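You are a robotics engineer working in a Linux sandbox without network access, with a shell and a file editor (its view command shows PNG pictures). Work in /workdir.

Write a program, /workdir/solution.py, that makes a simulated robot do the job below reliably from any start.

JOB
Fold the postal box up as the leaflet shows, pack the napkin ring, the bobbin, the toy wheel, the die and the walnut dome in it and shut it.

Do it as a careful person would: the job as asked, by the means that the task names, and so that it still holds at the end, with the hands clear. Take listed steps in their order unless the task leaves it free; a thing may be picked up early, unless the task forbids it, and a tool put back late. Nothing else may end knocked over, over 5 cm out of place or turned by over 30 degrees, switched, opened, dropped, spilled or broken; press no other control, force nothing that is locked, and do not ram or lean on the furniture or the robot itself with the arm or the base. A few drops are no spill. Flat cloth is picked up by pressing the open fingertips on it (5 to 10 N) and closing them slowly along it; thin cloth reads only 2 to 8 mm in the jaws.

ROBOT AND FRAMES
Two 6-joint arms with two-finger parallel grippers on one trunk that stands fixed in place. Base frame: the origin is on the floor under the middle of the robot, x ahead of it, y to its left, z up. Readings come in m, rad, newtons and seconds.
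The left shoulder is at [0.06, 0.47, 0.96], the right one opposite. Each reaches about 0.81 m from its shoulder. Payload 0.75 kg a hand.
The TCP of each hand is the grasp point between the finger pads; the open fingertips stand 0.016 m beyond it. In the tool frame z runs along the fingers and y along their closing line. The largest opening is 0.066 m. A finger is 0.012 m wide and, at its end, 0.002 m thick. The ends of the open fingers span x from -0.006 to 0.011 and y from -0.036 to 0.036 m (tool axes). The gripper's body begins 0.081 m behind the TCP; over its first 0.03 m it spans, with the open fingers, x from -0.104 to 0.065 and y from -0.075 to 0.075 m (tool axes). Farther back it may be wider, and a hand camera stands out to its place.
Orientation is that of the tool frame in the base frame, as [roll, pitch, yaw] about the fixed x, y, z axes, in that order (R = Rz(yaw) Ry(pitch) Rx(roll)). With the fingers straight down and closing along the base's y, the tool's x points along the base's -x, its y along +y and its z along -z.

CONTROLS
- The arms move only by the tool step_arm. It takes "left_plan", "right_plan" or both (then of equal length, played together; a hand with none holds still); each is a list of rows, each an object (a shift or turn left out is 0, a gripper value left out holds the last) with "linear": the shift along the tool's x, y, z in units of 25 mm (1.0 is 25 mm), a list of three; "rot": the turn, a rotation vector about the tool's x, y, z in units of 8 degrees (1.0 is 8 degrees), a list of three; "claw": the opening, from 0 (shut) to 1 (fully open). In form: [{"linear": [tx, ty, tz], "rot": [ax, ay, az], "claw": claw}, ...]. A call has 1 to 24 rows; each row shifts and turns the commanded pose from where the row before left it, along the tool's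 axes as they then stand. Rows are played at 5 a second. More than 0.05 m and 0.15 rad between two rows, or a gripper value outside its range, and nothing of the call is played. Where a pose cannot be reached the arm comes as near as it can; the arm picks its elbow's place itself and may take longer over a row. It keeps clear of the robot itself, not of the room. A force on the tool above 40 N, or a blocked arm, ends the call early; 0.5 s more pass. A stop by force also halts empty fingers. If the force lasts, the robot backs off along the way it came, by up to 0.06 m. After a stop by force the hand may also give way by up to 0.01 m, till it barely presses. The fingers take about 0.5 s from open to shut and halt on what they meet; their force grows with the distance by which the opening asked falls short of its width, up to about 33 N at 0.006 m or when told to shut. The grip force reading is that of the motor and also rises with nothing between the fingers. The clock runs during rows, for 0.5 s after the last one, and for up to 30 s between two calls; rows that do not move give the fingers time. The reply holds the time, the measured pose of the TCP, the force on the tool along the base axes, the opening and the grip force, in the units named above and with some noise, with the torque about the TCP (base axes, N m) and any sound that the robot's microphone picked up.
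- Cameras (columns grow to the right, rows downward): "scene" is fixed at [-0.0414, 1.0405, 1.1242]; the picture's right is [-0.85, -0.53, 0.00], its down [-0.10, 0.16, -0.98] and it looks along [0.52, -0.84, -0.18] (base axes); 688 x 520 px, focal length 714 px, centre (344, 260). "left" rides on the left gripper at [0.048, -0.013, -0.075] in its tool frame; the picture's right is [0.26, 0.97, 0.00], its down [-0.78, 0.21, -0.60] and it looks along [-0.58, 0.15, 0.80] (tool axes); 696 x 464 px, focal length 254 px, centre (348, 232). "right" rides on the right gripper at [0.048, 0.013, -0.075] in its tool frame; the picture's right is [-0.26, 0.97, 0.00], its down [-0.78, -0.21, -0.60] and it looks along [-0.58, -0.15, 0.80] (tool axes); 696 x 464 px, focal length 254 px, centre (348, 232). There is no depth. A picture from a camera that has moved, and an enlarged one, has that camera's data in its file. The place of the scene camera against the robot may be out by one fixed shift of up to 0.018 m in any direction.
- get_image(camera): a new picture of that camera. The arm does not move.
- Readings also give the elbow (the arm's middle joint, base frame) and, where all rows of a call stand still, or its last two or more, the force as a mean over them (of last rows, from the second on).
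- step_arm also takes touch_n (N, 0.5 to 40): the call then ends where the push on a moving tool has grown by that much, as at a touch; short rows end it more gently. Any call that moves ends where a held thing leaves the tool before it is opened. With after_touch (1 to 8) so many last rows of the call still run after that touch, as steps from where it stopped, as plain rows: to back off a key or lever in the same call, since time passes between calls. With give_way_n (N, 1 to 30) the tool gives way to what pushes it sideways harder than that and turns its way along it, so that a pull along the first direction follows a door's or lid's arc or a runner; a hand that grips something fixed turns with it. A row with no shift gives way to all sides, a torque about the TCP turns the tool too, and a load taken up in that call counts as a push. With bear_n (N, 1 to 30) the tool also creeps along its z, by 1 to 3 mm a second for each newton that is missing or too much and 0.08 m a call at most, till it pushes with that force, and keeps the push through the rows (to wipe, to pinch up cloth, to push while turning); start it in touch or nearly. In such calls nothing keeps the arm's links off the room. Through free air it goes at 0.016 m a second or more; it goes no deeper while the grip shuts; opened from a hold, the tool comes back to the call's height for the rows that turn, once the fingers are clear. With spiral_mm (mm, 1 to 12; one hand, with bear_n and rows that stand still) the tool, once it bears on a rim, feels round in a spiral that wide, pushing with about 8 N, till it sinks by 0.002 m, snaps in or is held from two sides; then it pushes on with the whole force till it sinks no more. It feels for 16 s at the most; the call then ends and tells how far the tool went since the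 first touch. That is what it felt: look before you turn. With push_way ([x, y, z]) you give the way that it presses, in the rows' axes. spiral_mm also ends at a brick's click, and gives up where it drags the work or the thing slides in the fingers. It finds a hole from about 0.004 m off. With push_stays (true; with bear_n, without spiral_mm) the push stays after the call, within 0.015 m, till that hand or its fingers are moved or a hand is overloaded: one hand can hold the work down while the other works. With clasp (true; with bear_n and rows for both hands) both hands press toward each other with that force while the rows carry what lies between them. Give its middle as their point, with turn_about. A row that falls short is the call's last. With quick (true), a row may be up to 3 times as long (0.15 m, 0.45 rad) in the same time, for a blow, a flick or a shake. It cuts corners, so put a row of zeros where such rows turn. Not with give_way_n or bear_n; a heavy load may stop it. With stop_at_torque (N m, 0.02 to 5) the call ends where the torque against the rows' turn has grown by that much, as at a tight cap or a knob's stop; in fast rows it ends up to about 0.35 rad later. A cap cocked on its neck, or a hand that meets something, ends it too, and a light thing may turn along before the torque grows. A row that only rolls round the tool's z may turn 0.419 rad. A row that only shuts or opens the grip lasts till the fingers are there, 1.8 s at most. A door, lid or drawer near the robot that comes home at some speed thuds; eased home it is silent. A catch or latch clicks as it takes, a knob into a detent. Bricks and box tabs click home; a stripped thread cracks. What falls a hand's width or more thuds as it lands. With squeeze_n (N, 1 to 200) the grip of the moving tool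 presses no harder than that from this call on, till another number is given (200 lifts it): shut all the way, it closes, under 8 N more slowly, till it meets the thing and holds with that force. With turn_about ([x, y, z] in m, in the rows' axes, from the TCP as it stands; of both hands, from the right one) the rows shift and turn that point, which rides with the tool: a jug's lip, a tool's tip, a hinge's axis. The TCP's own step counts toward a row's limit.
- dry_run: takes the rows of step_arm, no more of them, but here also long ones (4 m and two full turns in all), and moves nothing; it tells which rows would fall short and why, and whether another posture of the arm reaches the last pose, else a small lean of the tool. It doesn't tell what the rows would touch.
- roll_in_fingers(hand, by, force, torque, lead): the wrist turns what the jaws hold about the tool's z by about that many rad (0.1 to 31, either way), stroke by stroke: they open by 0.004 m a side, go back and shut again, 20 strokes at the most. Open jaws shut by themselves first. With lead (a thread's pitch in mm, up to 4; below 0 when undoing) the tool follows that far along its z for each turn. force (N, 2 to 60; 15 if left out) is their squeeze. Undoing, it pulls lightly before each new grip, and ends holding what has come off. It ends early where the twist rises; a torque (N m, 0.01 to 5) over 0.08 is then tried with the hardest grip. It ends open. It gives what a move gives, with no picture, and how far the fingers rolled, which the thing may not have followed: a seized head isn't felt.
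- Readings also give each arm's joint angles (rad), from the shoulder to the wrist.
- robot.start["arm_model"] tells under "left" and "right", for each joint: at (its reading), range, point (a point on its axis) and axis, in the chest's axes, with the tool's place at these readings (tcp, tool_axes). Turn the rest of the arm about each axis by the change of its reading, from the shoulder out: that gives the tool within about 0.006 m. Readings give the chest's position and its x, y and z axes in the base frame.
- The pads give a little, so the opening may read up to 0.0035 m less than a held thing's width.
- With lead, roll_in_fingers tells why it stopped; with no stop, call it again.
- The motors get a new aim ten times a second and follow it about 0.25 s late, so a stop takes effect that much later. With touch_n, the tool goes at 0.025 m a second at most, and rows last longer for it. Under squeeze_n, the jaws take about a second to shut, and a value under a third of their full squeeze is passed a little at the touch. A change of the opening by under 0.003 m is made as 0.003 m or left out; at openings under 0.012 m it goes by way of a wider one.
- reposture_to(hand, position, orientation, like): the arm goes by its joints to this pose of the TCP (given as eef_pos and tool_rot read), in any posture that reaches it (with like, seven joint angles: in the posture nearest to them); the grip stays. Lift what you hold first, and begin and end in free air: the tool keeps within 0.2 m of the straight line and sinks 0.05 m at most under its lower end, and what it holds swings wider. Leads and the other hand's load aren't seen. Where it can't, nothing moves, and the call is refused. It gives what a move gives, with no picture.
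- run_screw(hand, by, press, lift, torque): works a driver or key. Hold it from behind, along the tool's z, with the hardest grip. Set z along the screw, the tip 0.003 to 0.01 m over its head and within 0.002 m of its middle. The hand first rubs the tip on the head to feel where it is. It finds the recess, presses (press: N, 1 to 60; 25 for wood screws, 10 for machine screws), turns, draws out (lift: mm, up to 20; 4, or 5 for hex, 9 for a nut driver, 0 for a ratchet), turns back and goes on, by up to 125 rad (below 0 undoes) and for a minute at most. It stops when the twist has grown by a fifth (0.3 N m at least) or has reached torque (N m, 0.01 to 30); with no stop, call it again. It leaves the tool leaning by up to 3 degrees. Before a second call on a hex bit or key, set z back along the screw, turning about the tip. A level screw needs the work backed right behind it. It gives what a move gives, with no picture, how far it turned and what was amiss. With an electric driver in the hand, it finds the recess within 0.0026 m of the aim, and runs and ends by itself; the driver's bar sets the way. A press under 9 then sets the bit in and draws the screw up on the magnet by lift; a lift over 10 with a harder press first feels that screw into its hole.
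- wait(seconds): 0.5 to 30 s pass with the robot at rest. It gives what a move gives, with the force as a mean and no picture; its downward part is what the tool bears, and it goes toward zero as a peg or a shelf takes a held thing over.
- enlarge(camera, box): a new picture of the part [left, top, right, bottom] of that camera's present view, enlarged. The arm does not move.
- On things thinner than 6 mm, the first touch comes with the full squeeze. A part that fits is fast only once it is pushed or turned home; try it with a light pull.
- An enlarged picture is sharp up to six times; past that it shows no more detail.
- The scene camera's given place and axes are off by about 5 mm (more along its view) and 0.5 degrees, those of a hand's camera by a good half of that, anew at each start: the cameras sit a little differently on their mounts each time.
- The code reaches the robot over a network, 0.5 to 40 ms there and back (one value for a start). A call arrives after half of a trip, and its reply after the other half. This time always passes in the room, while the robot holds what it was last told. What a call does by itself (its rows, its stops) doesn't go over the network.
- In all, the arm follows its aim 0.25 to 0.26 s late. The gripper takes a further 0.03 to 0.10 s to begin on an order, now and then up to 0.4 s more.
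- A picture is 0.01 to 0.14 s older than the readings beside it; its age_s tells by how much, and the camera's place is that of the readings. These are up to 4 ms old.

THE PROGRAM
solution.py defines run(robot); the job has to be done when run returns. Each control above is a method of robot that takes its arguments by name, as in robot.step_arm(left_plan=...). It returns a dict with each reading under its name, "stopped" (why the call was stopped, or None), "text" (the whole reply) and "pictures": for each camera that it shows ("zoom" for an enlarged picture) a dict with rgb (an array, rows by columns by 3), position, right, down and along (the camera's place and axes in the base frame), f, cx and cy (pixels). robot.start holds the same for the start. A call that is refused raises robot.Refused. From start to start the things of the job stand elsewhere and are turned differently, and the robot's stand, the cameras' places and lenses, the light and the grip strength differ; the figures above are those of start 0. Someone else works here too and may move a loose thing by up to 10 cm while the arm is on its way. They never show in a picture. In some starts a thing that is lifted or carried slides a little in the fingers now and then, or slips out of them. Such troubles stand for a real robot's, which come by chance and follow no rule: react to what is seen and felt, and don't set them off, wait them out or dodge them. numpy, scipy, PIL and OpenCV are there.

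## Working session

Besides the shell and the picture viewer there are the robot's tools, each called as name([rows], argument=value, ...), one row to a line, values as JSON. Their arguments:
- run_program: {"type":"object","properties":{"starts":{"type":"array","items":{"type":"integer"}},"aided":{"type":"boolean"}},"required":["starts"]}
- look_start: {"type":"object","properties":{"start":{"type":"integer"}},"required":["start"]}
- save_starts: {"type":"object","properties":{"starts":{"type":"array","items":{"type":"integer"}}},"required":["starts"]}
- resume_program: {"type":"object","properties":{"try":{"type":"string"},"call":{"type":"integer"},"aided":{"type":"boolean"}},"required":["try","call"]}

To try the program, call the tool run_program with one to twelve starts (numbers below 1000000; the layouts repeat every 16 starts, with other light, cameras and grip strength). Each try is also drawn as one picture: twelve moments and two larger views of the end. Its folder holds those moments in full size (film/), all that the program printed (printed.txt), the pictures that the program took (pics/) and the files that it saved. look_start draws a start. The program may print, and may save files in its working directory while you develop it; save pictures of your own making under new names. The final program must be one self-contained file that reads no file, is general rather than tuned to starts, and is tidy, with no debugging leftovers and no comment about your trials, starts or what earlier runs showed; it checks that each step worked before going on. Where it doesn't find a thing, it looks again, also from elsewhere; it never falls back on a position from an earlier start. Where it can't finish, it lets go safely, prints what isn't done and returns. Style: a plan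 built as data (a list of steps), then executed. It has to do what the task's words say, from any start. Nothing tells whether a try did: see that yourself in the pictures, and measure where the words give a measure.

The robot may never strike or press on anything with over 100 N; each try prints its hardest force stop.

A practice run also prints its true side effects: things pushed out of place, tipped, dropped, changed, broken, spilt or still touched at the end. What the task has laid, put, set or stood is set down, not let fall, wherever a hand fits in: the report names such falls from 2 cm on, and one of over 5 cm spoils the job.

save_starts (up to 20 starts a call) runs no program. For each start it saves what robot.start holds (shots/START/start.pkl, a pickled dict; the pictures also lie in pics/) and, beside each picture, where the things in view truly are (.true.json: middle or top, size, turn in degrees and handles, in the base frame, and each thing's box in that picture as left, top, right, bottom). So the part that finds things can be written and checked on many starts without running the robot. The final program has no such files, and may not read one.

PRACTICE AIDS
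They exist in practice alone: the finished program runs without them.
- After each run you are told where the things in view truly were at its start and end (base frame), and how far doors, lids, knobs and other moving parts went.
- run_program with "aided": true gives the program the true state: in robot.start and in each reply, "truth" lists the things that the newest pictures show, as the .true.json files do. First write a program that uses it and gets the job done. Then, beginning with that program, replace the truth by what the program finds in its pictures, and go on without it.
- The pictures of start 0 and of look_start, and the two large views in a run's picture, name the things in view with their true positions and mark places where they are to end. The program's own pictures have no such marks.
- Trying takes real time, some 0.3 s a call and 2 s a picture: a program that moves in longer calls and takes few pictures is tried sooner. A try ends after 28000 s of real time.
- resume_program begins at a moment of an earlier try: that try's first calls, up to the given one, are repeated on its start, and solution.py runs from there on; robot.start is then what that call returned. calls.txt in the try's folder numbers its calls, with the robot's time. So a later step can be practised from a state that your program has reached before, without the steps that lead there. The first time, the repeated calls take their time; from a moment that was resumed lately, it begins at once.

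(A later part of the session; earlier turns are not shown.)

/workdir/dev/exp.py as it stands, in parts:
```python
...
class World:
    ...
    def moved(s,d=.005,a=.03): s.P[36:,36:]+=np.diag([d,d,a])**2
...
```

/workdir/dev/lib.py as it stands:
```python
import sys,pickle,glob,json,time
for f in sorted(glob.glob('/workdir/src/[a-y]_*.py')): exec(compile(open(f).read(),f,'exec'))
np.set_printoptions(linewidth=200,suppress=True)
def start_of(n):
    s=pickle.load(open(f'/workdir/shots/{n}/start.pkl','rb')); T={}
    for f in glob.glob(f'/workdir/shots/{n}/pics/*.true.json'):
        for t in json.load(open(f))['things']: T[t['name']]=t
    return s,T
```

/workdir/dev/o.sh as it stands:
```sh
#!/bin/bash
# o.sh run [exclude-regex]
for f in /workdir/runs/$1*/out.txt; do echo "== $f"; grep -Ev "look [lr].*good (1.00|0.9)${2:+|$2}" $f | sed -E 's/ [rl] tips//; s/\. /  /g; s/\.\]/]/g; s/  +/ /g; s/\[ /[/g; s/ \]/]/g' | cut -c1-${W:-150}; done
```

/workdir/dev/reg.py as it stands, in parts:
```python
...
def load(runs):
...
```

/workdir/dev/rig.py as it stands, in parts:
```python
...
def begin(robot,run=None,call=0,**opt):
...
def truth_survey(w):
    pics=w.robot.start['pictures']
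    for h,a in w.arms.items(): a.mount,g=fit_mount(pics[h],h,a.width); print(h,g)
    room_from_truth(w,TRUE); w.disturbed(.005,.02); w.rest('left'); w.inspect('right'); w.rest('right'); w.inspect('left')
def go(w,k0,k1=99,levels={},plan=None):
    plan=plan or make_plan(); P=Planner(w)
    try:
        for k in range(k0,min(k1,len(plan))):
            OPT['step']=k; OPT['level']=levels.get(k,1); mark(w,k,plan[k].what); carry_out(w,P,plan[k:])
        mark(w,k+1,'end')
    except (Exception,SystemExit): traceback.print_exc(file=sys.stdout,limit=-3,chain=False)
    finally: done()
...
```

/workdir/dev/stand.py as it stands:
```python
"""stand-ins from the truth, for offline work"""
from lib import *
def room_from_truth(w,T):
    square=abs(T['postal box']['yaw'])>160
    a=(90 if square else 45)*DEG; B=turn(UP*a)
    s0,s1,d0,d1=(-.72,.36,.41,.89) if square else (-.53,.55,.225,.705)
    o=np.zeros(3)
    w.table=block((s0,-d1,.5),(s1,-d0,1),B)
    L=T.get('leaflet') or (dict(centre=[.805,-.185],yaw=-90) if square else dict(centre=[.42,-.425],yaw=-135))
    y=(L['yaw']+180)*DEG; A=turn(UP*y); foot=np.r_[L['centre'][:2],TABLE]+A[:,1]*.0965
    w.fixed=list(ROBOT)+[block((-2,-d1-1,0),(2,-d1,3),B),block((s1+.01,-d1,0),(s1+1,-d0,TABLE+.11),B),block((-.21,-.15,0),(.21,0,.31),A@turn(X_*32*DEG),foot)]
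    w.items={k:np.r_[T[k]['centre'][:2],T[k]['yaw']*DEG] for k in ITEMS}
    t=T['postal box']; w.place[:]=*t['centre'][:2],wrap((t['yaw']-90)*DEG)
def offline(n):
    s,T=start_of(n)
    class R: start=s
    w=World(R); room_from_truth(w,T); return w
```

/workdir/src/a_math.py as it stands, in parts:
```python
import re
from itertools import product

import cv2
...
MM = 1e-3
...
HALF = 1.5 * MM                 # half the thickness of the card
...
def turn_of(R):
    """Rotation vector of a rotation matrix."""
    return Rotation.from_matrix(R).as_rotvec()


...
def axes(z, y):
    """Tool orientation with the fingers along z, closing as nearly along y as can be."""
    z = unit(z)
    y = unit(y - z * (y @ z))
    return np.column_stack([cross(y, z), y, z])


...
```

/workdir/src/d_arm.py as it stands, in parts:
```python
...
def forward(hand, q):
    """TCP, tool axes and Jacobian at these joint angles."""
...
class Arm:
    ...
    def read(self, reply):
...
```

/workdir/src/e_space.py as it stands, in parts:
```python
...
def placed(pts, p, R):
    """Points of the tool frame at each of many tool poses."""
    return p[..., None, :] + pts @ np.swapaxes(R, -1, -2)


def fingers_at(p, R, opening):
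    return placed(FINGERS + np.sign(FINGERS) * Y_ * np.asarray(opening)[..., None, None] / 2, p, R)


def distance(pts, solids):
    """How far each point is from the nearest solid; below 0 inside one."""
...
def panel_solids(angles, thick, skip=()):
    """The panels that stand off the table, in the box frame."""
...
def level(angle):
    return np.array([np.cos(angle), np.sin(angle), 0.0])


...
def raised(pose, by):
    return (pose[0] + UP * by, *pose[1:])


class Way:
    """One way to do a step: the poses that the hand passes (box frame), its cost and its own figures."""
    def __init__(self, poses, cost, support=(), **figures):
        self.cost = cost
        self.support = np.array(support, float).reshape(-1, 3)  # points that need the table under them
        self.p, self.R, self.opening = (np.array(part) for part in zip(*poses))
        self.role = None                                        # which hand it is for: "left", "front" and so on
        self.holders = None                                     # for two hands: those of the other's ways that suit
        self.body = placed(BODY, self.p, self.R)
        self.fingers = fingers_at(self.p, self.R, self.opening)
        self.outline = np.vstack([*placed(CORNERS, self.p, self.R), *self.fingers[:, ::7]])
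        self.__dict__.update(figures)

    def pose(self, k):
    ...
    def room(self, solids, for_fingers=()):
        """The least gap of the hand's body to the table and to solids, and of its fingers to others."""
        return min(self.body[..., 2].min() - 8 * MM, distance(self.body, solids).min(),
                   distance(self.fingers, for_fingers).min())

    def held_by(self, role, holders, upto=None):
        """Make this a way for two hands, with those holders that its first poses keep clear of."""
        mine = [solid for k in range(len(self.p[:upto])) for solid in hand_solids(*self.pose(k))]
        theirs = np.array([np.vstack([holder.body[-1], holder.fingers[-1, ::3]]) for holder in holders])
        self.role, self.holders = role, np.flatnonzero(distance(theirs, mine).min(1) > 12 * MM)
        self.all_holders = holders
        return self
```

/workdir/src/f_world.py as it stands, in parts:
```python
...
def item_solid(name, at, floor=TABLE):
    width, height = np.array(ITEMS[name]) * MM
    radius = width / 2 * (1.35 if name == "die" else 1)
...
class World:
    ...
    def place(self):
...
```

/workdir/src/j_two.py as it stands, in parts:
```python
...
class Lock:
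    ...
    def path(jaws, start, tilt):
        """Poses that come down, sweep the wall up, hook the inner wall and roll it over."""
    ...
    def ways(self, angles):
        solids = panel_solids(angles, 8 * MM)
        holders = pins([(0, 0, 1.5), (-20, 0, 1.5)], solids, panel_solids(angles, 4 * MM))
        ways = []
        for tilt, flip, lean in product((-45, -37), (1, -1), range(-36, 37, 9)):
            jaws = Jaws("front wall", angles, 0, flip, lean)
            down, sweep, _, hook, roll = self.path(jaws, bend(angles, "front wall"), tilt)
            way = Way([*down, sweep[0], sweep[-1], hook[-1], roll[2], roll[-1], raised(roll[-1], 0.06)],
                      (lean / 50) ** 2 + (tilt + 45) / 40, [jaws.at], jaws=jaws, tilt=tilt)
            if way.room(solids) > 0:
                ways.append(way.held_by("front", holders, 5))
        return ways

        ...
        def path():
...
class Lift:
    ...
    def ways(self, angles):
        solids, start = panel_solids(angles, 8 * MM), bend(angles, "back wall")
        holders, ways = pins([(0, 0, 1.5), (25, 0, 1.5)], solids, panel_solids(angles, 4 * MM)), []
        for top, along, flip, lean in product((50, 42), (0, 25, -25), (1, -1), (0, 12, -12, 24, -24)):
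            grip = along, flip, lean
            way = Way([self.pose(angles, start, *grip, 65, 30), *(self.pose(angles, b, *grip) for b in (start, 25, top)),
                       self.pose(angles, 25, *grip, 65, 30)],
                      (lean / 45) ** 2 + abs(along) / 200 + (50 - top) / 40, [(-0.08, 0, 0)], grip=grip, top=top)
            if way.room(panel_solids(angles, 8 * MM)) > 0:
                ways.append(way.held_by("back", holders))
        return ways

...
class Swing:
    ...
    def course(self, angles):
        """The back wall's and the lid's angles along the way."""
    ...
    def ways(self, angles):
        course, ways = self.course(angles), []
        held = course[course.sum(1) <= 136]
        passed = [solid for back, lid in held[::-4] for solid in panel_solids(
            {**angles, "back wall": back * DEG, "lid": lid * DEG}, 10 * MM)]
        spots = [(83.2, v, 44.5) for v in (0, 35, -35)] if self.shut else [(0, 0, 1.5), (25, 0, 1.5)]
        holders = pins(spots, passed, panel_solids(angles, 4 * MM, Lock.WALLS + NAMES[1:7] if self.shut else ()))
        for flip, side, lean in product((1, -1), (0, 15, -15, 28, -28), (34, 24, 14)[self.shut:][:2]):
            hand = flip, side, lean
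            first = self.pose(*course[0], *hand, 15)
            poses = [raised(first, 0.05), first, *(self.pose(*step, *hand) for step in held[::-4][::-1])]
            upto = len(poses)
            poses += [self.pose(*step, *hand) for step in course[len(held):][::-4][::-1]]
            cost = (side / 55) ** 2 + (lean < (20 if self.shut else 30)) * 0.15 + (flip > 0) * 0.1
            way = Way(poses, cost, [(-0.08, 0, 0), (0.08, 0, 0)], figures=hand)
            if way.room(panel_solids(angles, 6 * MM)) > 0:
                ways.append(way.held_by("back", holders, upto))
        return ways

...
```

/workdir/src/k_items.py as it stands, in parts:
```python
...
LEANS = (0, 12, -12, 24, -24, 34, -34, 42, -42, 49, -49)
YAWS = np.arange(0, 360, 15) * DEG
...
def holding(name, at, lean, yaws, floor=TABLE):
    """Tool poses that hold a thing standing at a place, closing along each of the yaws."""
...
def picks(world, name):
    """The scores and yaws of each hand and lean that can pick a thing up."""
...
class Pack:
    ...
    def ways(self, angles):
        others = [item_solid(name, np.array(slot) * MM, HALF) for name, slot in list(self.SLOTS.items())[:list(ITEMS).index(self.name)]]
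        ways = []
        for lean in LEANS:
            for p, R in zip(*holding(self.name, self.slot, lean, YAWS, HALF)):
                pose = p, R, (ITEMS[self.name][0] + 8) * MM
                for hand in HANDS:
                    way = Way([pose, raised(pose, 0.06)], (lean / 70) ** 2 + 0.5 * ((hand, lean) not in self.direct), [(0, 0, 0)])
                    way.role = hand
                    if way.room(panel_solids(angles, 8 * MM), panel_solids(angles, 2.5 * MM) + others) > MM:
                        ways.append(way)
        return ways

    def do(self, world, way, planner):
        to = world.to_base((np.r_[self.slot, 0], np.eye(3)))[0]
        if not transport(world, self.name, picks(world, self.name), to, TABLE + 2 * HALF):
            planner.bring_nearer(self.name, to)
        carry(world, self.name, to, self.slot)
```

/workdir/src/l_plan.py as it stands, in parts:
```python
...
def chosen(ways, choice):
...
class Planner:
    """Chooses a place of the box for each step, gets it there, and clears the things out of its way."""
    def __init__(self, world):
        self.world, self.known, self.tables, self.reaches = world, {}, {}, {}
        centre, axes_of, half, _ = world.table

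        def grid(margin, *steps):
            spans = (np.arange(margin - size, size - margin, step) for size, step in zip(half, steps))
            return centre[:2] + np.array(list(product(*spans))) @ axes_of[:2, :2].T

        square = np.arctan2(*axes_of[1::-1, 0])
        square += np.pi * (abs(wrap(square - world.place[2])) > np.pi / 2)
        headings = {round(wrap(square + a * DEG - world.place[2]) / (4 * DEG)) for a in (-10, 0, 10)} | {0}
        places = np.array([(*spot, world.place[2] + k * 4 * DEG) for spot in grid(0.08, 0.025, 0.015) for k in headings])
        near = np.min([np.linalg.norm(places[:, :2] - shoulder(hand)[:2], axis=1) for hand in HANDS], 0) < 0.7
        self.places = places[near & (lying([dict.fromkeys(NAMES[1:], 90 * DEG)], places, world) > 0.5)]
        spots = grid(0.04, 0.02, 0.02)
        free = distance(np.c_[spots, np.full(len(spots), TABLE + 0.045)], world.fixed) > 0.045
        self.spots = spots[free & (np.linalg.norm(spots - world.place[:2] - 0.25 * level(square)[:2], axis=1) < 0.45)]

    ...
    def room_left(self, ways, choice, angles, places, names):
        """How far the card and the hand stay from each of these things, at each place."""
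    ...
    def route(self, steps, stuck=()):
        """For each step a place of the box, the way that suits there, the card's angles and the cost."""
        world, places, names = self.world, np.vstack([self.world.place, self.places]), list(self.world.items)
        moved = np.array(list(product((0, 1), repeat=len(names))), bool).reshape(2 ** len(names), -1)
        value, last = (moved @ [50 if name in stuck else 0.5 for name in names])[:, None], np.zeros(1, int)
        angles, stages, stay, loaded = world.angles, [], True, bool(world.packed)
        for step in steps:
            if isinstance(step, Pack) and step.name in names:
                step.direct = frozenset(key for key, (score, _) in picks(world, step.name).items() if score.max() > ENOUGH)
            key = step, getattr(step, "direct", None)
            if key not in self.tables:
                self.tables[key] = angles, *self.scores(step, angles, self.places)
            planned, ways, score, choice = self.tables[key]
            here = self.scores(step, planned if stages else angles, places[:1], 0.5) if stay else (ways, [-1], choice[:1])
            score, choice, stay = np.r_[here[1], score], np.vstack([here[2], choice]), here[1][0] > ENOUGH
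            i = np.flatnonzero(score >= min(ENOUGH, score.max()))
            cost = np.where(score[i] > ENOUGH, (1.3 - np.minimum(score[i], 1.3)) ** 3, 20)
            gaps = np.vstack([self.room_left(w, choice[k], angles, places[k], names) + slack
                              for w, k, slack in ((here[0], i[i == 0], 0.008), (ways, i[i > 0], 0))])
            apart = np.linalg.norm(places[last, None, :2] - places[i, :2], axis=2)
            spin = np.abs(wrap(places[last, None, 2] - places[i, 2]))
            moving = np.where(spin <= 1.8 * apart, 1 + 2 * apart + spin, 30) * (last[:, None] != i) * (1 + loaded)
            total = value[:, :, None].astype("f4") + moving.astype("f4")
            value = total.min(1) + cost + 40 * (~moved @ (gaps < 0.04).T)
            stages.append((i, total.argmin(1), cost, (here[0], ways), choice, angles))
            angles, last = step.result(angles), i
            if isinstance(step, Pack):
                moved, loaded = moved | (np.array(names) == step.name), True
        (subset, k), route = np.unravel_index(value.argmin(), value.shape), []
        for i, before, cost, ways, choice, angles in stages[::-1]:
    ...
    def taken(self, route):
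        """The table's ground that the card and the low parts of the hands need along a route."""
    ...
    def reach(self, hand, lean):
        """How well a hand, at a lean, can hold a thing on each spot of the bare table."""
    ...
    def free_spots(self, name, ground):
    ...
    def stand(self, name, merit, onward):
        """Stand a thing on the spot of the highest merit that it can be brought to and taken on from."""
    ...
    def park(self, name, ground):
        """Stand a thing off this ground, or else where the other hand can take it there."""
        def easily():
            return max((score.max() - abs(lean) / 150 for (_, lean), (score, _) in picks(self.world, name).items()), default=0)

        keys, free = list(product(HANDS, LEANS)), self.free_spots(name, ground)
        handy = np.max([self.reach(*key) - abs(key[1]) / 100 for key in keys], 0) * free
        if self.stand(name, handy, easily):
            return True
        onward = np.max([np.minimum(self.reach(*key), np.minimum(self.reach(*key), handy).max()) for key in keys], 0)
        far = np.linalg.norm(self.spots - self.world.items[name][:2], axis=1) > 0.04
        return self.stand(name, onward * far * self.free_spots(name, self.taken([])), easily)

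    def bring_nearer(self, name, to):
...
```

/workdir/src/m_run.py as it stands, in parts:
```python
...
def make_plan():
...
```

```bash
cd /workdir; cat > /tmp/t4.py <<'E'
import sys; sys.path.insert(0,'/workdir/dev')
from stand import *
for n in map(int,sys.argv[1:]):
    w=offline(n); P=Planner(w); plan=make_plan(); B=w.table[1]; f=lambda pl:'%3.0f,%2.0f'%tuple(pl[:2]@B[:2,:2]*[100,-100])
    t=time.time(); r=P.route(plan); t1=time.time(); r=P.route(plan); print('start',n,len(P.places),f(w.place),round(w.place[2]/DEG),'time %.1f %.1f'%(t1-t,time.time()-t1)); last=None
    for k,(s,(pl,ways,ch,a,c)) in enumerate(zip(plan,r)):
        way=chosen(ways,ch)
        if last is None or (pl!=last).any(): print('\n  ',f(pl),round(pl[2]/DEG),end=': ')
        last=pl; g=P.room_left(ways,ch[None],a,pl[None],list(w.items))[0]
        print(f'{k}{way.hand[0]}{1.3-c**(1/3):.1f}'+''.join(n[0] for n,x in zip(w.items,g) if x<.04),end=' ')
    print()
E
python /tmp/t4.py 3 13 1
```

```text
start 3 572   4,32 50 time 25.1 0.6

    23,34 34: 0r1.3nbtdw 1r1.3nbtdw 2r1.3nbtdw 3r1.3nbtdw 4r1.3nbtdw 5r1.3nbtdw 6l1.2nbtd 7r1.1nbtdw 8l1.0nbtd 
    10,34 34: 9r1.2t 10r1.0t 11r1.2t 12r1.2t 
    28,34 50: 13l1.0nbt 14r1.0nbt 15r1.1nbt 16r1.2nbt 17r1.3nbt 18r1.1nbt 19r1.2nbt 20r1.0nbt 21r0.6nbt 22r1.2nbt 23l1.2nbt 24r1.3nbt 25r0.9nbt 26r1.3nbt 27r1.2nbt 
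start 13 433   2,36 34 time 26.4 0.7

    23,34 34: 0r1.3nbtdw 1r1.3nbtdw 2r1.3nbtdw 3r1.3nbtdw 4r1.3nbtdw 5r1.3nbtw 6l1.2nbtw 7r1.1nbtw 8l1.0nbtw 
    13,37 34: 9r1.2ntd 10r0.9ntd 11r1.2ntd 12r1.2ntd 
    28,35 46: 13l0.8nbtw 14r1.1nbtw 15r1.2nbtw 16r1.2nbtw 17r1.3nbtw 18r0.7nbtw 19r1.1nbtw 20r1.0nbtw 21r0.6nbtw 22r1.3nbtw 23l1.2nbtw 24r1.3nbtw 25r1.3nbtw 26r1.2nbtw 27r1.2nbtw 
start 1 491   5,32 30 time 26.9 0.4

    23,34 30: 0r1.3nbtdw 1r1.3nbtdw 2r1.3nbtdw 3r1.2nbtdw 4r1.3nbtdw 5r1.3nbtdw 6l1.2nbtdw 7r1.2nbtdw 8l1.0nbtdw 
    13,35 34: 9r1.2nt 10r0.8nt 11r1.2nt 12r1.2nt 
    28,35 46: 13l0.8nbtdw 14r1.1nbtdw 15r1.2nbtdw 16r0.7nbtdw 17r1.3nbtdw 18r0.7nbtdw 19r1.1nbtdw 20r1.0nbtdw 21r0.6nbtdw 22r1.3nbtdw 23l1.2nbtdw 24r1.3nbtdw 25r0.8nbtdw 26r1.2nbtdw 27r1.2nbtdw 
```

```bash
cd /workdir; python - <<'E'
p='src/l_plan.py'; s=open(p).read()
s=s.replace('''        value, last = (moved @ [50 if name in stuck else 0.5 for name in names])[:, None], np.zeros(1, int)
''','''        value = (0.4 * moved.sum(1) ** 2 + moved @ [50 * (name in stuck) for name in names])[:, None]
        last = np.zeros(1, int)
''')
s=s.replace("1 + 2 * apart + spin, 30)","0.8 + 2 * apart + spin, 30)")
s=s.replace('''        onward = np.max([np.minimum(self.reach(*key), np.minimum(self.reach(*key), handy).max()) for key in keys], 0)
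        far = np.linalg.norm(self.spots - self.world.items[name][:2], axis=1) > 0.04
        return self.stand(name, onward * far * self.free_spots(name, self.taken([])), easily)
''','''        tried = picks(self.world, name)
        onward = np.max([np.minimum(self.reach(*key), np.minimum(self.reach(*key), handy).max())
                         for key in keys if key not in tried] + [0 * handy], 0)
        return self.stand(name, onward * self.free_spots(name, self.taken([])), easily)
''')
s=s.replace("grid(0.08, 0.025, 0.015)","grid(0.08, 0.02, 0.012)")
open(p,'w').write(s)
E
python /tmp/t4.py 3 13 > /tmp/a.txt & python /tmp/t4.py 1 8; wait; cat /tmp/a.txt; python - <<'E'
import sys; sys.path.insert(0,'/workdir/dev')
from stand import *
for n in range(16):
    s,T=start_of(n); L=T.get('leaflet'); w=offline(n); B=w.table[1][:2,:2]
    print(n,L and ((np.array(L['centre'][:2])@B*[1,-1]).round(3).tolist(),L['yaw']),end='; ')
E
```

```text
start 1 763   5,32 30 time 59.2 0.7

    15,34 34: 0r0.8nt 1r0.8nt 2r0.8nt 3r0.8nt 4r1.3nt 5r1.3nt 6l1.2nt 7r1.0nt 
    17,38 34: 8r0.7tw 
    11,34 34: 9r1.2nt 10r1.0nt 11r1.2nt 12r1.2nt 13l0.6nt 
    25,36 46: 14r0.7ntw 15r0.7ntw 16r0.4ntw 17r1.1ntw 
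    25,37 46: 18r0.7ntw 19r0.8ntw 20r1.0ntw 21r0.6ntw 22r1.3ntw 23l1.1ntw 24r1.3ntw 25r0.8ntw 26r1.2ntw 27r1.2ntw 
start 8 855   6,31 48 time 61.9 1.0

    15,36 48: 0r1.1nt 1r1.1nt 2r1.1nt 3r0.7nt 4r1.0nt 5r1.1nt 6l1.1nt 7r0.4nt 8r0.6nt 
    11,32 44: 9r1.2n 10r0.5n 11r1.2n 12r1.2 13l1.0n 
    27,35 48: 14r1.0nt 15r1.1nt 16r1.2nt 17r1.3nt 18r0.8nt 19r1.0nt 20r1.0nt 21r0.6nt 22r1.3nt 23l1.2nt 24r1.3nt 25r0.8nt 26r1.3nt 27r1.2nt 
start 3 882   4,32 50 time 60.8 1.0

    13,35 50: 0r1.2t 1r0.7t 2r0.7t 3r1.2t 4r1.2t 5r1.2t 6l1.2t 7r0.5t 
    25,32 50: 8l1.1nbt 9r1.1nbt 10l0.8nbt 
    11,32 50: 11r1.0t 12r1.1t 13l1.0n 
    27,34 54: 14r0.9nbt 15r1.0nbt 16r0.8nbt 17r1.3nbt 18r1.2nbt 19r1.2nbt 20r1.1nbt 21r0.9nbt 22r1.2nbt 23l1.2nbt 24r1.3nbt 25r0.9nbt 26r1.3nbt 27r1.2nbt 
start 13 650   2,36 34 time 59.1 0.8

    17,32 46: 0r1.3nt 1r1.0nt 2r1.3nt 3r1.3nt 4r1.3nt 5r1.3nt 6l1.2nt 
     9,36 46: 7r0.4nt 
    25,32 46: 8l1.2nbt 9r1.3nbt 10l0.8nbt 
    13,34 46: 11r0.9nt 12r1.2nt 13l1.0nbt 
    27,34 54: 14r0.9nbt 15r1.0nbt 16r0.7nbt 17r1.3nbt 18r1.2nbt 19r1.2nbt 20r1.1nbt 21r0.9nbt 22r1.3nbt 23l1.2nbt 24r1.3nbt 25r1.3nbt 26r1.2nbt 27r1.2nbt 
0 None; 1 ([0.007, 0.591], -132.0); 2 ([-0.011, 0.592], -135.0); 3 ([-0.001, 0.597], -136.0); 4 ([-0.015, 0.59], -133.0); 5 ([-0.017, 0.646], -135.0); 6 ([-0.004, 0.598], -135.0); 7 ([0.0, 0.595], -134.0); 8 ([0.023, 0.6], -136.0); 9 ([-0.012, 0.603], -135.0); 10 ([-0.015, 0.595], -135.0); 11 None; 12 ([-0.033, 0.597], -136.0); 13 ([-0.004, 0.598], -135.0); 14 None; 15 ([0.008, 0.592], -133.0); 
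```

```bash
cd /workdir; python -m cProfile -s tottime /tmp/t4.py 3 2>&1 | grep -A14 "tottime" | cut -c1-130; python -m cProfile -s cumtime /tmp/t4.py 3 2>&1 | grep -E "fitness|lying|pins|ways\)|held_by|room|picks" | cut -c1-130
```

```text
   ncalls  tottime  percall  cumtime  percall filename:lineno(function)
    33504   18.379    0.001   18.959    0.001 e_space.py:41(distance)
    53047    2.339    0.000    2.453    0.000 e_space.py:32(placed)
   318598    1.371    0.000    1.371    0.000 {method 'reduce' of 'numpy.ufunc' objects}
   130366    1.208    0.000    1.836    0.000 a_math.py:29(turn)
     8248    0.899    0.000    2.558    0.000 b_card.py:80(panel_frames)
     5935    0.840    0.000    1.249    0.000 d_arm.py:31(inverse)
    91220    0.723    0.000    0.812    0.000 shape_base.py:380(stack)
     9702    0.687    0.000   11.393    0.001 l_plan.py:8(fitness)
    84292    0.598    0.000    0.692    0.000 e_space.py:13(block)
   459737    0.555    0.000    0.555    0.000 {built-in method numpy.array}
     5569    0.551    0.000    3.620    0.001 e_space.py:62(panel_solids)
     4837    0.545    0.000    0.922    0.000 e_space.py:72(link_points)
       58    0.530    0.009    0.530    0.009 {method 'argmin' of 'numpy.ndarray' objects}
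    71191    0.430    0.000    0.638    0.000 shape_base.py:220(vstack)
       30    0.001    0.000   20.365    0.679 l_plan.py:108(ways)
       30    0.160    0.005   11.408    0.380 l_plan.py:26(best_ways)
     9702    0.667    0.000   11.151    0.001 l_plan.py:8(fitness)
      182    0.164    0.001    9.507    0.052 e_space.py:131(held_by)
        4    0.006    0.002    7.063    1.766 j_two.py:64(ways)
        5    0.044    0.009    5.711    1.142 k_items.py:145(ways)
     8868    0.035    0.000    4.345    0.000 e_space.py:126(room)
        8    0.061    0.008    2.992    0.374 j_two.py:6(pins)
        1    0.007    0.007    2.702    2.702 j_two.py:201(ways)
        2    0.003    0.002    1.921    0.961 j_two.py:273(ways)
       15    0.022    0.001    1.526    0.102 i_fold.py:118(ways)
        1    0.004    0.004    1.439    1.439 j_two.py:132(ways)
       31    0.004    0.000    1.093    0.035 l_plan.py:66(lying)
      140    0.100    0.001    0.383    0.003 l_plan.py:121(room_left)
       10    0.002    0.000    0.381    0.038 k_items.py:43(picks)
        1    0.000    0.000    0.000    0.000 stand.py:3(room_from_truth)
```

```bash
cd /workdir; python - <<'E'
p='src/e_space.py'; s=open(p).read()
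s=s.replace('''        theirs = np.array([np.vstack([holder.body[-1], holder.fingers[-1, ::3]]) for holder in holders])
        self.role, self.holders = role, np.flatnonzero(distance(theirs, mine).min(1) > 12 * MM)
        self.all_holders = holders
''','''        theirs = np.array([holder.last for holder in holders])
        near = cKDTree(self.p[:upto] - 0.1 * self.R[:upto, :, 2]).query(theirs[:, ::9])[0].min(1) < 0.19
        near[near] = distance(theirs[near], mine).min(1, initial=1) < 12 * MM
        self.role, self.holders, self.all_holders = role, np.flatnonzero(~near), holders
''')
s=s.replace('''        self.__dict__.update(figures)
''','''        self.last = np.vstack([self.body[-1, ::3], self.fingers[-1, ::7]])
        self.__dict__.update(figures)
''')
s=s.replace("theirs[:, ::9]","theirs[:, ::4]")
open(p,'w').write(s)
p='src/k_items.py'; s=open(p).read()
old=s[s.index("        others = [item_solid(name, np.array(slot)"):s.index("    def do(self, world, way, planner)")]
new='''        before = list(self.SLOTS.items())[:list(ITEMS).index(self.name)]
        walls, ways = panel_solids(angles, 2.5 * MM), []
        others = walls + [item_solid(name, np.array(slot) * MM, HALF) for name, slot in before]
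        for lean in LEANS:
            for p, R in zip(*holding(self.name, self.slot, lean, YAWS[::2], HALF)):
                pose = p, R, (ITEMS[self.name][0] + 8) * MM
                way = Way([pose, raised(pose, 0.06)], (lean / 70) ** 2, [(0, 0, 0)])
                if way.room(walls) > 6 * MM and way.room((), others) > MM:
                    for hand in HANDS:
                        ways.append(copy(way))
                        ways[-1].role, ways[-1].cost = hand, way.cost + 0.5 * ((hand, lean) not in self.direct)
        return ways

'''
s=s.replace(old,new); open(p,'w').write(s)
p='src/a_math.py'; s=open(p).read()
s=s.replace("import re\n","import re\nfrom copy import copy\n"); open(p,'w').write(s)
p='src/j_two.py'; s=open(p).read()
s=s.replace("if way.room(panel_solids(angles, 8 * MM)) > 0:","if way.room(solids) > 0:")
s=s.replace("        course, ways = self.course(angles), []\n","        course, solids, ways = self.course(angles), panel_solids(angles, 6 * MM), []\n").replace("if way.room(panel_solids(angles, 6 * MM)) > 0:","if way.room(solids) > 0:")
open(p,'w').write(s)
E
python /tmp/t4.py 3 | head -1
cat > solution.py <<'E'
import sys; sys.path.insert(0,'/workdir/dev')
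from rig import *
def run(robot):
    w,k=begin(robot); truth_survey(w); go(w,k,14)
E
(OMP_NUM_THREADS=1 nice python dev/dry.py 1 2 3 4 5 6 7 8 9 10 11 12 13 15 0 14 > /tmp/dA.txt 2>&1 &)
```

```text
start 3 882   4,32 50 time 17.3 1.0
```

run_program(starts=[3], aided=true)

```text
start 3: the program ran to its end; ended at 684 s after 373 calls; force stops 1, the hardest at 43 N; side effects: none; picture: runs/069_start3/film.png
truly, at the start (base frame, m): postal box middle [0.255, -0.203, 0.741], turned 140.0 degrees; napkin ring middle [0.468, 0.046, 0.754], turned -119.0 degrees; postal box inside top [0.254, -0.204, 0.743], turned 140.0 degrees; bobbin middle [0.523, 0.001, 0.756], turned -124.0 degrees; toy wheel middle [0.474, -0.061, 0.75], turned -117.0 degrees; die middle [0.605, -0.07, 0.755], turned -96.0 degrees; walnut dome middle [0.562, -0.12, 0.754], turned -128.0 degrees; leaflet middle [0.421, -0.423, 0.873], turned -136.0 degrees; postal box left side middle [0.334, -0.269, 0.741], turned to 0.0 degrees (shut 90.0, open 0.0); postal box left back ear middle [0.265, -0.352, 0.741], turned to 0.0 degrees (shut 90.0, open 0.0); postal box left front ear middle [0.405, -0.184, 0.741], turned to -0.0 degrees (shut 90.0, open 0.0); postal box right front ear middle [0.247, -0.052, 0.741], turned to -0.0 degrees (shut 90.0, open 0.0); postal box inner wall middle [0.356, -0.082, 0.741], turned to 0.0 degrees (shut 90.0, open 0.0); postal box wall top middle [0.34, -0.101, 0.741], turned to 0.0 degrees (shut 90.0, open 0.0); postal box back wall middle [0.185, -0.286, 0.741], turned to -0.0 degrees (shut 90.0, open 0.0); postal box left lid wing middle [0.189, -0.427, 0.741], turned to 0.0 degrees (shut 90.0, open 0.0)
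truly, at the end (base frame, m): postal box middle [0.356, -0.126, 0.742], turned 130.0 degrees; napkin ring middle [0.598, 0.047, 0.754], turned -134.0 degrees; postal box inside top [0.355, -0.127, 0.743], turned 130.0 degrees; bobbin middle [0.684, -0.182, 0.756], turned 161.0 degrees; toy wheel middle [0.578, -0.185, 0.75], turned -132.0 degrees; die middle [0.605, -0.07, 0.755], turned -96.0 degrees; walnut dome middle [0.627, -0.126, 0.754], turned -129.0 degrees; postal box right front ear middle [0.388, -0.025, 0.766], turned to 78.3 degrees (shut 90.0, open 0.0); postal box inner wall middle [0.478, -0.025, 0.741], turned to 0.1 degrees (shut 90.0, open 0.0); postal box wall top middle [0.459, -0.041, 0.742], turned to -0.1 degrees (shut 90.0, open 0.0); postal box front wall middle [0.44, -0.057, 0.742], turned to 0.0 degrees (shut 90.0, open 0.0); postal box left front ear middle [0.46, -0.114, 0.766], turned to 81.8 degrees (shut 90.0, open 0.0); postal box right back ear middle [0.217, -0.126, 0.762], turned to -11.9 degrees (shut 90.0, open 0.0); postal box right side middle [0.303, -0.062, 0.763], turned to 84.4 degrees (shut 90.0, open 0.0); postal box back wall middle [0.273, -0.195, 0.741], turned to 0.0 degrees (shut 90.0, open 0.0); postal box right lid wing middle [0.132, -0.191, 0.742], turned to 0.4 degrees (shut 90.0, open 0.0)
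truly, parts that move: postal box left side turns from 90 (shut) to 0 (open) degrees: 0 at the start, 0 to 147.9 on the way, 83.9 at the end; postal box left back ear turns from 90 (shut) to 0 (open) degrees: 0 at the start, -26.6 to 0.3 on the way, -9.8 at the end; postal box left front ear turns from 90 (shut) to 0 (open) degrees: -0 at the start, -26.3 to 156.9 on the way, 81.8 at the end; postal box right front ear turns from 90 (shut) to 0 (open) degrees: -0 at the start, -28.1 to 151.9 on the way, 78.3 at the end; postal box inner wall turns from 90 (shut) to 0 (open) degrees: 0 at the start, 0 to 1.7 on the way, 0.1 at the end; postal box wall top turns from 90 (shut) to 0 (open) degrees: 0 at the start, -0.2 to 1.2 on the way, -0.1 at the end; postal box back wall turns from 90 (shut) to 0 (open) degrees: -0 at the start, -0.8 to 0.5 on the way, 0 at the end; postal box left lid wing turns from 90 (shut) to 0 (open) degrees: 0 at the start, 0 to 0.4 on the way, 0.4 at the end
```

```bash
cd /workdir; W=135 dev/o.sh 069 'route|doubt|took|left (toy|nap|bob|wal|die)|drag:|roll' | head -120; cat /tmp/dA.txt | cut -c1-250
```

```text
== /workdir/runs/069_start3/out.txt
left 0.9166666666666666
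right 0.9375
 T 3 {box: (0.255, -0.203, 50.0, 0), napkin ring: (0.468, 0.046, 0.754, 0), bobbin: (0.523, 0.001, 0.756, 0), toy wheel: (0.474, -0.061
MARK 7 16s 8s [0] fold the right side to 24 degrees
 T 25 {toy wheel: (0.578, -0.185, 0.75, 0)}
 T 35 {box: (0.331, -0.166, 48.0, 0)}
 42 touch: [-2.3 126.9 -0.7] [-2 63.2 1.9] lag [2 0.5 0.3] F [-6 -0 9] w 63.7/66.0 sq 0
 43 closed: [-2.1 126.9 -0.7] [-1.8 63.2 1.9] lag [1.9 -0.6 0.4] F [-4 -0 12] w 63.7/62.3 sq 0
 45 down: [-2 126.8 -0.9] [-1.7 63.2 1.7] lag [1.8 -0.6 0.6] F [-7 -1 24] w 63.7/62.3 sq 0
 50 pry 1 54.2: [-1.4 125.3 1.5] [-1.4 71.7 1.4] lag [1.3 0.2 1.5] F [-4 7 27] w 53.6/48.2 sq 14
 51 pry 9 53.0: [-1 124.2 9.5] [-1.1 71.8 1.9] lag [1 -0 0.9] F [-5 8 30] w 52.9/45.1 sq 15
 52 pry 18 51.6: [0.5 120 16.9] [0.4 71 2] lag [-0.4 0.8 1.2] F [-4 6 25] w 51.3/45.1 sq 11
 53 pry 27 49.4: [0.7 115.8 24.7] [0.7 70.8 2.7] lag [-0.7 0.5 0.5] F [-3 7 26] w 50.1/42.0 sq 7
 54 pry 36 47.7: [0.4 102.9 26] [0.7 70.6 2.9] lag [-0.5 4.4 2.9] F [-7 5 26] w 39.8/38.9 sq 0
 T 58 {right side: 16}
 64 touch: [-1.7 126.2 -1.3] [-1.7 62.7 1.5] lag [1.6 -0.2 0.8] F [-4 0 8] w 63.5/66.0 sq 0
 65 closed: [-1.7 124.9 -1.4] [-1.4 64.2 1.3] lag [1.5 -2 1] F [-3 1 7] w 60.7/59.6 sq 2
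 67 down: [-1.6 124.8 -1.6] [-1.3 64.1 0.9] lag [1.4 -1.9 1.3] F [1 3 27] w 60.7/59.6 sq 1
 69 pry 3 56.5: [-1.7 121.7 3.6] [-1.4 65.1 1] lag [1.4 0.4 1.8] F [1 10 26] w 56.6/47.2 sq 10
 70 pry 15 54.3: [-0.9 116.3 14.6] [-0.6 63.9 1.3] lag [0.6 1.9 1.7] F [3 9 25] w 54.1/47.2 sq 8
 71 pry 24 51.6: [-0.8 110.9 21.9] [-0.8 63.8 1.7] lag [0.8 2 1.7] F [-3 7 31] w 51.3/44.1 sq 3
 72 pry 33 48.3: [-0.6 105.2 27.2] [-0.6 66.6 2.5] lag [0.6 0.2 1.6] F [-7 9 27] w 45.8/41.0 sq 10
 73 pry 42 42.4: [-0.7 99.7 31] [-0.6 67.7 2.5] lag [0.6 -2.1 1] F [-5 10 28] w 42.8/36.4 sq 4
 T 79 {right side: 41, front wall: 1, box: (0.346, -0.176, 48.0, 0)}
MARK 79 166s 116s [1] fold the right side to 55 degrees
 T 90 {right side: 40, front wall: 0, box: (0.346, -0.156, 47.0, 0)}
 97 touch: [-1.4 120.2 -2.2] [-0.5 54.5 0.9] lag [0.9 -0.4 0.7] F [-5 -2 10] w 65.8/66.0 sq 0
 99 down: [-1.3 120.1 -2.3] [-0.5 54.6 0.7] lag [0.9 -0.4 0.8] F [-6 -3 24] w 65.5/66.0 sq 0
 T 108 {right side: 70, right front ear: -1, right back ear: -1}
MARK 108 214s 148s [2] fold the right side to 84 degrees
 114 touch: [0.2 102.1 -2.3] [0.3 37.9 0.7] lag [-0.2 -0.2 0.8] F [-1 -0 8] w 64.2/66.0 sq 0
 116 down: [0.2 102.1 -2.5] [0.2 38 0.4] lag [-0.1 -0.2 1] F [-0 0 20] w 64.2/66.0 sq 0
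 T 125 {right side: 83, right front ear: -10, right back ear: -10, box: (0.35, -0.16, 47.0, 0)}
 131 touch: [-4 92.3 -2] [-3.5 36.7 1] lag [3.6 0.4 0.5] F [-9 -1 12] w 55.7/56.9 sq 0
 133 down: [-3.9 92.3 -2.2] [-3.3 37 0.8] lag [3.4 0.4 0.7] F [-18 -4 26] w 55.4/56.9 sq 0
 STOP 137 stopped in row 7 (right hand): the force on the tool passed its limit at 43 N (the readings are from after the stop); th
Trying to fold the right side to 84 degrees: the right arm was stopped in row 7 (right hand): the force on the tool passed its limit at
 T 142 {right side: 86, right back ear: -12, box: (0.365, -0.168, 44.0, 0)}
MARK 142 272s 188s [3] fold the left side to 24 degrees
 T 144 {right front ear: -12}
 T 158 {walnut dome: (0.627, -0.126, 0.754, 0)}
 T 172 {napkin ring: (0.598, 0.047, 0.754, 0)}
 T 184 {bobbin: (0.684, -0.182, 0.756, 0)}
 T 194 {box: (0.381, -0.086, 43.0, 0)}
 201 touch: [-1.3 -63.3 0.3] [-1.5 -129.1 -2.6] lag [1.3 0.6 1.2] F [-6 0 13] w 65.8/66.0 sq 0
 202 closed: [-0.7 -63.4 0.2] [-0.5 -126.1 -2.6] lag [0.6 0.3 1.3] F [-5 -0 14] w 62.8/62.2 sq 0
 204 down: [-0.5 -63.6 0] [-0.1 -126.3 -2.7] lag [0.3 0.5 1.5] F [-3 -1 23] w 62.8/62.2 sq 0
 206 pry 1 60.9: [-0 -64 -0.1] [0.2 -124.7 1.2] lag [-0.1 -0.1 1.6] F [-3 -8 28] w 60.7/51.0 sq 15
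 207 pry 9 60.1: [-0.1 -63.7 0.3] [0.2 -123 9.3] lag [-0 -0.4 1.5] F [1 -6 22] w 60.0/51.0 sq 16
 208 pry 18 58.8: [0.3 -64 0.3] [0.4 -120 18.1] lag [-0.4 -0.1 1.8] F [-6 -7 30] w 58.7/51.0 sq 12
 209 pry 27 56.9: [0 -63.8 0.4] [-0.2 -114.7 25.6] lag [0 -0.2 2.1] F [-5 -6 26] w 56.8/47.9 sq 8
 210 pry 36 54.5: [0.1 -63.9 0.8] [-0.6 -104.1 29.1] lag [0.3 -2.1 3.4] F [-2 -5 27] w 49.2/47.9 sq 0
 T 214 {left side: 17}
 220 touch: [-0.3 -61.1 0.5] [-0 -126.1 -2.5] lag [0.2 -0.7 1] F [-4 1 8] w 65.1/66.0 sq 0
 221 closed: [-0.2 -61.6 0.2] [0 -123.6 -2.6] lag [0.1 0.9 1.3] F [-4 0 11] w 62.1/61.3 sq 0
 223 down: [-0.1 -61.8 -0.2] [-0.1 -123.6 -2.8] lag [0.1 1 1.6] F [4 -1 24] w 61.9/61.3 sq 0
 225 pry 1 59.5: [-0 -61.7 -0.2] [-0.1 -121 1.1] lag [0.1 -0.2 1.7] F [3 -6 28] w 59.3/49.6 sq 10
 226 pry 9 57.9: [-0.3 -61.6 0.1] [-0.3 -118.7 8.9] lag [0.4 -0.3 1.6] F [7 -8 28] w 57.7/49.6 sq 9
 227 pry 18 55.3: [-0.8 -61.1 0.4] [-1 -113.8 16.9] lag [0.8 -0.6 1.8] F [-0 -5 27] w 55.2/46.5 sq 7
 228 pry 27 52.1: [-0.9 -62.5 0.9] [-1.1 -108.4 23.3] lag [1 0.5 1.9] F [-3 -7 26] w 51.1/43.4 sq 3
 229 pry 36 47.4: [-0.6 -62.9 1.1] [-0.9 -101.2 28.4] lag [0.6 1 1.7] F [-4 -7 26] w 47.1/40.3 sq 2
 T 235 {left side: 39}
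MARK 235 449s 291s [4] fold the left side to 55 degrees
 241 touch: [-1.4 -53.5 -0.3] [-1.3 -118.5 -3.2] lag [1.3 -1 1.8] F [-1 0 7] w 65.1/66.0 sq 0
 243 down: [-1.2 -53.7 -0.6] [-1.1 -118.6 -3.5] lag [1.1 -0.9 2.1] F [-3 1 22] w 64.9/66.0 sq 0
 T 253 {left side: 76, left back ear: -1, left front ear: -1, box: (0.382, -0.083, 43.0, 0)}
MARK 253 481s 310s [5] fold the left side to 84 degrees
 260 touch: [-2 -36.9 0.1] [-1.8 -98.1 -2.8] lag [1.8 0.1 1.4] F [-8 2 8] w 61.2/61.7 sq 0
 262 down: [-1.8 -37 -0.4] [-1.6 -98.2 -3.3] lag [1.6 0.2 1.8] F [-5 0 32] w 61.2/61.7 sq 0
 T 272 {left back ear: -10, left side: 84, box: (0.376, -0.076, 43.0, 0)}
 SYNC place
MARK 272 516s 330s [6] turn the right front ear in
 278 look r n 93 good 0.31 dx [0 0.5 -0.2] err [3.3 -8.6] -0.4 
 284 pin: [-168 -0.5 0.7] [-171.8 -0.5 1.5] lag [-0 0.5 1.4] F [-2 -1 17] w 3.9/4.0 sq 0
 285 look l n 100 good 0.37 dx [-8.5 -0.9 -1] err [4.2 -6.8] -0.4 {'right side': (86, 86), 'right front ear': (-12, -12)}
 288 grip: [116.4 92.8 22.6] [116.8 91.1 22.7] lag [1.9 -1.2 0.7] F [0 2 2] w 1.8/0.0 sq 33
 290 over: [68.1 66.9 25.7] [67.1 69.5 25.5] lag [-18.7 4.6 0.2] F [3 -11 -3] w 2.8/0.0 sq 33
 T 296 {right front ear: 79, right side: 84, box: (0.382, -0.084, 40.0, 0)}
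MARK 296 561s 359s [7] turn the left front ear in
 T 300 {left front ear: -10}
 300 look r n 78 good 0.35 dx [2.2 0.7 0] err [-0.2 -6] 2.8 
 T 310 {right front ear: 78, box: (0.361, -0.136, 39.0, 0)}
 321 pin: [161.4 56.9 1.1] [159.7 53.9 2.5] lag [-0.4 -0.4 1.5] F [0 2 15] w 3.7/4.0 sq 0
 325 grip: [119.1 -90.2 22.1] [118.9 -91.9 21.9] lag [-0.2 0.8 1.1] F [2 -0 3] w 1.8/0.0 sq 33
 327 over: [49.7 -73 26.4] [50.5 -70.9 26.7] lag [-1.3 -1.7 -0.6] F [10 1 -4] w 2.3/0.0 sq 33
 T 334 {front wall: -1, left front ear: 82, box: (0.358, -0.134, 39.0, 0)}
MARK 334 628s 399s [8] turn the right back ear in
 345 pin: [160.3 57.8 0.2] [158 53.8 1.2] lag [0.8 -0.7 1.8] F [-1 0 25] w 4.8/4.0 sq 0
 349 grip: [-118.6 89 52.5] [-118.6 89 52.5] lag [0.1 2.2 -29.3] F [1 0 2] w 0.0/0.0 sq 26
Trying to turn the right back ear in: the ear is not in the fingers.
 T 356 {front wall: 0, box: (0.356, -0.129, 39.0, 0)}
 364 pin: [160.5 58.5 0.4] [158.8 55.6 1.1] lag [0.4 -1.9 1.7] F [-1 11 19] w 3.5/4.0 sq 1
 368 grip: [-122.4 88.9 67.4] [-122.4 88.9 67.4] lag [3.9 2.3 -44.2] F [1 0 1] w 0.0/0.0 sq 26
Trying to turn the right back ear in: the ear is not in the fingers.
Traceback (most recent call last):
 File "/workdir/dev/rig.py", line 99, in go
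 OPT['step']=k; OPT['level']=levels.get(k,1); mark(w,k,plan[k].what); carry_out(w,P,plan[k:])
 ~~~~~~~~~^^^^^^^^^^^^^^
 File "/workdir/src/m_run.py", line 40, in carry_out
 world.find_box()
 ~~~~~~~~~~~~~~^^
 File "/workdir/dev/rig.py", line 70, in find_box
 if OPT['fails']>OPT.get('maxfails',2): raise SystemExit
 ^^^^^^^^^^^^^^^^
SystemExit
1 56s pnL0:1.3 ptL34:1.0 D10 0 D5 8 D4 9 pbR34:1.0 pwR24:1.2 pdR42:0.1 D19 14 D4 21 FAILED pack the napkin ring: no hand can bring the napkin ring near enough low [(0.46, 21), (0.5, 8), (0.59, 13)]
2 59s pnR24:1.1 ptL24:1.2 pdR24:1.2 D13 0 D7 10 D16 14 PnR12:1.2 23 PbL24:1.2 24 PtL12:0.6 25 PdR24:1.2 26 PwR24:1.1 27 low [(0.59, 13), (0.59, 21), (0.6, 8)]
3 61s ptR24:1.2 D10 D2 0 pnL24:1.2 pbR34:1.1 D12 8 D13 11 D16 14 PnL34:0.6 23 PbR34:0.5 24 PtR12:0.6 25 PdR42:0.1 26 PwR12:1.2 27 low [(0.44, 7), (0.59, 21), (0.76, 10)]
4 65s pnL24:1.2 ptR24:1.1 D11 0 pbR42:0.6 D5 7 pwR34:0.5 9 D10 10 D22 14 D7 22 PnL34:0.4 23 PbR24:1.1 24 PtR12:0.8 25 PdR24:1.0 26 PwR34:0.5 27 low [(0.47, 7), (0.69, 8), (0.8, 21)]
5 90s pnL12:1.3 ptR12:1.2 pwR12:1.2 D16 0 D6 10 D13 14 pnL24:1.2 PnR24:0.7 23 PbR34:0.1 24 PtR12:1.0 25 PdR34:0.7 26 PwR12:1.2 27 low [(0.58, 8), (0.68, 10), (0.77, 13)]
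6 33s pnR12:1.1 pbL34:1.0 ptR34:0.7 pwR24:1.2 pwR12:1.3 pwR12:1.3 pwR12:1.3 pwR12:1.3 pwR12:1.3 pwR12:1.3 pwR12:1.3 pwR12:1.3 pwR12:1.3 pwR12:1.3 pwR12:1.3 pwR12:1.3 FAILED fold the right side to 24 degrees: the box could not be brought into place lo
7 60s pbL0:1.3 pnR24:1.1 ptL34:0.8 D13 0 D9 9 D17 14 PnR24:0.9 23 PbL12:1.2 24 PtL24:0.5 25 PdL42:0.0 26 PwR12:1.0 27 low [(0.59, 21), (0.63, 8), (0.71, 14)]
```

```bash
cd /workdir; grep -E "^ *(289|290|34[6-9]|137)\b" runs/069_start3/calls.txt | cut -c1-400; python - <<'E'
import sys; sys.path.insert(0,'/workdir/dev')
from stand import *
L=pickle.load(open('runs/069_start3/log.pkl','rb')); w=offline(3)
for l in L:
    q=np.array(l['r'][l['h']+'_joint angles'])[JOINTS]; d=l['aim']-q
    if np.abs(d).max()>.07 and l['by']!='press':
        p,R,_=forward(l['h'],q); pa,Ra,_=forward(l['h'],l['aim']); 
        print(l['n'],l['h'][0],l['by'],'q',q.round(2),'d',d.round(2),'p',p.round(3),'x',R[:,0].round(1),'deck',[round(float(distance(placed(BODY,a,b),[s]).min()),3) for a,b in ((p,R),(pa,Ra)) for s in ROBOT[::2]])
E
```

```text
137 266.5 s step_arm
289 549.9 s step_arm
290 551.0 s step_arm
346 650.1 s get_image
347 651.6 s step_arm
348 652.3 s step_arm
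349 653.4 s step_arm
348 r move q [ 1.18  0.35  2.   -0.05  0.85  0.8 ] d [ 0.01  0.09  0.03 -0.01 -0.12  0.03] p [ 0.207 -0.138  0.812] x [-0.9 -0.4  0. ] deck [0.039, 0.214, 0.0, 0.211]
349 r do q [ 1.18  0.35  2.   -0.05  0.84  0.8 ] d [ 0.01  0.09  0.03 -0.01 -0.12  0.03] p [ 0.207 -0.137  0.812] x [-0.9 -0.4  0. ] deck [0.039, 0.214, 0.0, 0.211]
352 r let_go q [ 1.18  0.35  2.   -0.05  0.84  0.8 ] d [ 0.01  0.09  0.02 -0.01 -0.12  0.03] p [ 0.206 -0.138  0.81 ] x [-0.9 -0.4  0. ] deck [0.037, 0.213, 0.0, 0.211]
353 r move q [ 1.17  0.17  1.85 -0.03  1.18  0.76] d [ 0.01  0.01  0.07 -0.   -0.13  0.02] p [ 0.207 -0.134  0.915] x [-0.9 -0.4  0. ] deck [0.141, 0.218, 0.122, 0.216]
355 r swing q [ 0.92  0.31  1.55 -0.09  1.19  0.89] d [ 0.01  0.03  0.08 -0.01 -0.12  0.03] p [ 0.35  -0.12   0.942] x [-1.  -0.1 -0.1] deck [0.165, 0.287, 0.13, 0.284]
357 r swing q [ 1.18  0.3   1.98 -0.04  0.96  0.8 ] d [ 0.02  0.05  0.04 -0.   -0.12  0.02] p [ 0.201 -0.145  0.834] x [-0.9 -0.4  0. ] deck [0.058, 0.208, 0.034, 0.206]
366 r move q [ 1.18  0.31  1.99 -0.04  0.89  0.8 ] d [ 0.02  0.11  0.04 -0.01 -0.15  0.04] p [ 0.202 -0.137  0.827] x [-0.9 -0.4  0. ] deck [0.055, 0.212, 0.007, 0.207]
367 r move q [ 1.18  0.31  1.99 -0.04  0.89  0.8 ] d [ 0.02  0.18  0.05 -0.03 -0.23  0.05] p [ 0.202 -0.137  0.827] x [-0.9 -0.4  0. ] deck [0.055, 0.212, -0.023, 0.205]
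368 r do q [ 1.18  0.31  2.   -0.03  0.88  0.8 ] d [ 0.02  0.18  0.05 -0.03 -0.23  0.05] p [ 0.201 -0.137  0.826] x [-0.9 -0.4  0. ] deck [0.054, 0.211, -0.023, 0.205]
371 r let_go q [ 1.18  0.31  2.   -0.03  0.88  0.8 ] d [ 0.02  0.18  0.04 -0.03 -0.23  0.05] p [ 0.201 -0.138  0.826] x [-0.9 -0.4  0. ] deck [0.053, 0.211, -0.023, 0.205]
372 r move q [ 1.18  0.14  1.79 -0.02  1.26  0.78] d [ 0.02  0.05  0.14 -0.01 -0.25  0.03] p [ 0.204 -0.128  0.941] x [-0.9 -0.4  0. ] deck [0.168, 0.222, 0.111, 0.216]
```

```bash
cd /workdir; cat > solution.py <<'E'
import sys; sys.path.insert(0,'/workdir/dev')
from rig import *
def run(robot):
    w,k=begin(robot); a=w.arms['right']; shown=0
    def rows(poses):
        p0,R0=a.command; out=[]
        for p,R in poses:
            out.append({'linear':(R0.T@(p-p0)/.025).tolist(),'rot':(turn_of(R0.T@R)/(8*DEG)).tolist()}); p0,R0=p,R
        return out
    res=[]
    for y,yaw,z in product((-.15,-.3),(0,45,90,135,180),(.765,)):
        R=axes(-UP,level((90+yaw)*DEG)); xs=np.linspace(.31,.19,21)
        poses=[(np.array([.33,y,.9]),R),(np.array([.33,y,z]),R)]+[(np.array([x,y,z]),R) for x in xs]
        t=robot.dry_run(right_plan=rows(poses))['text']
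        if shown<2: print(t[:700]); shown+=1
        m=re.search(r'[Rr]ows? (\d+)',t); k=int(m[1])-1 if m else None
        if k is not None and k<len(poses):
            p=poses[k][0]; print(y,yaw,z,'x',p[0].round(3),'body',distance(placed(BODY,p,R),ROBOT).min().round(3),'fingers',distance(fingers_at(p,R,.066),ROBOT).min().round(3))
        else: print(y,yaw,z,t[:80])
E
```

```text
(no output)
```

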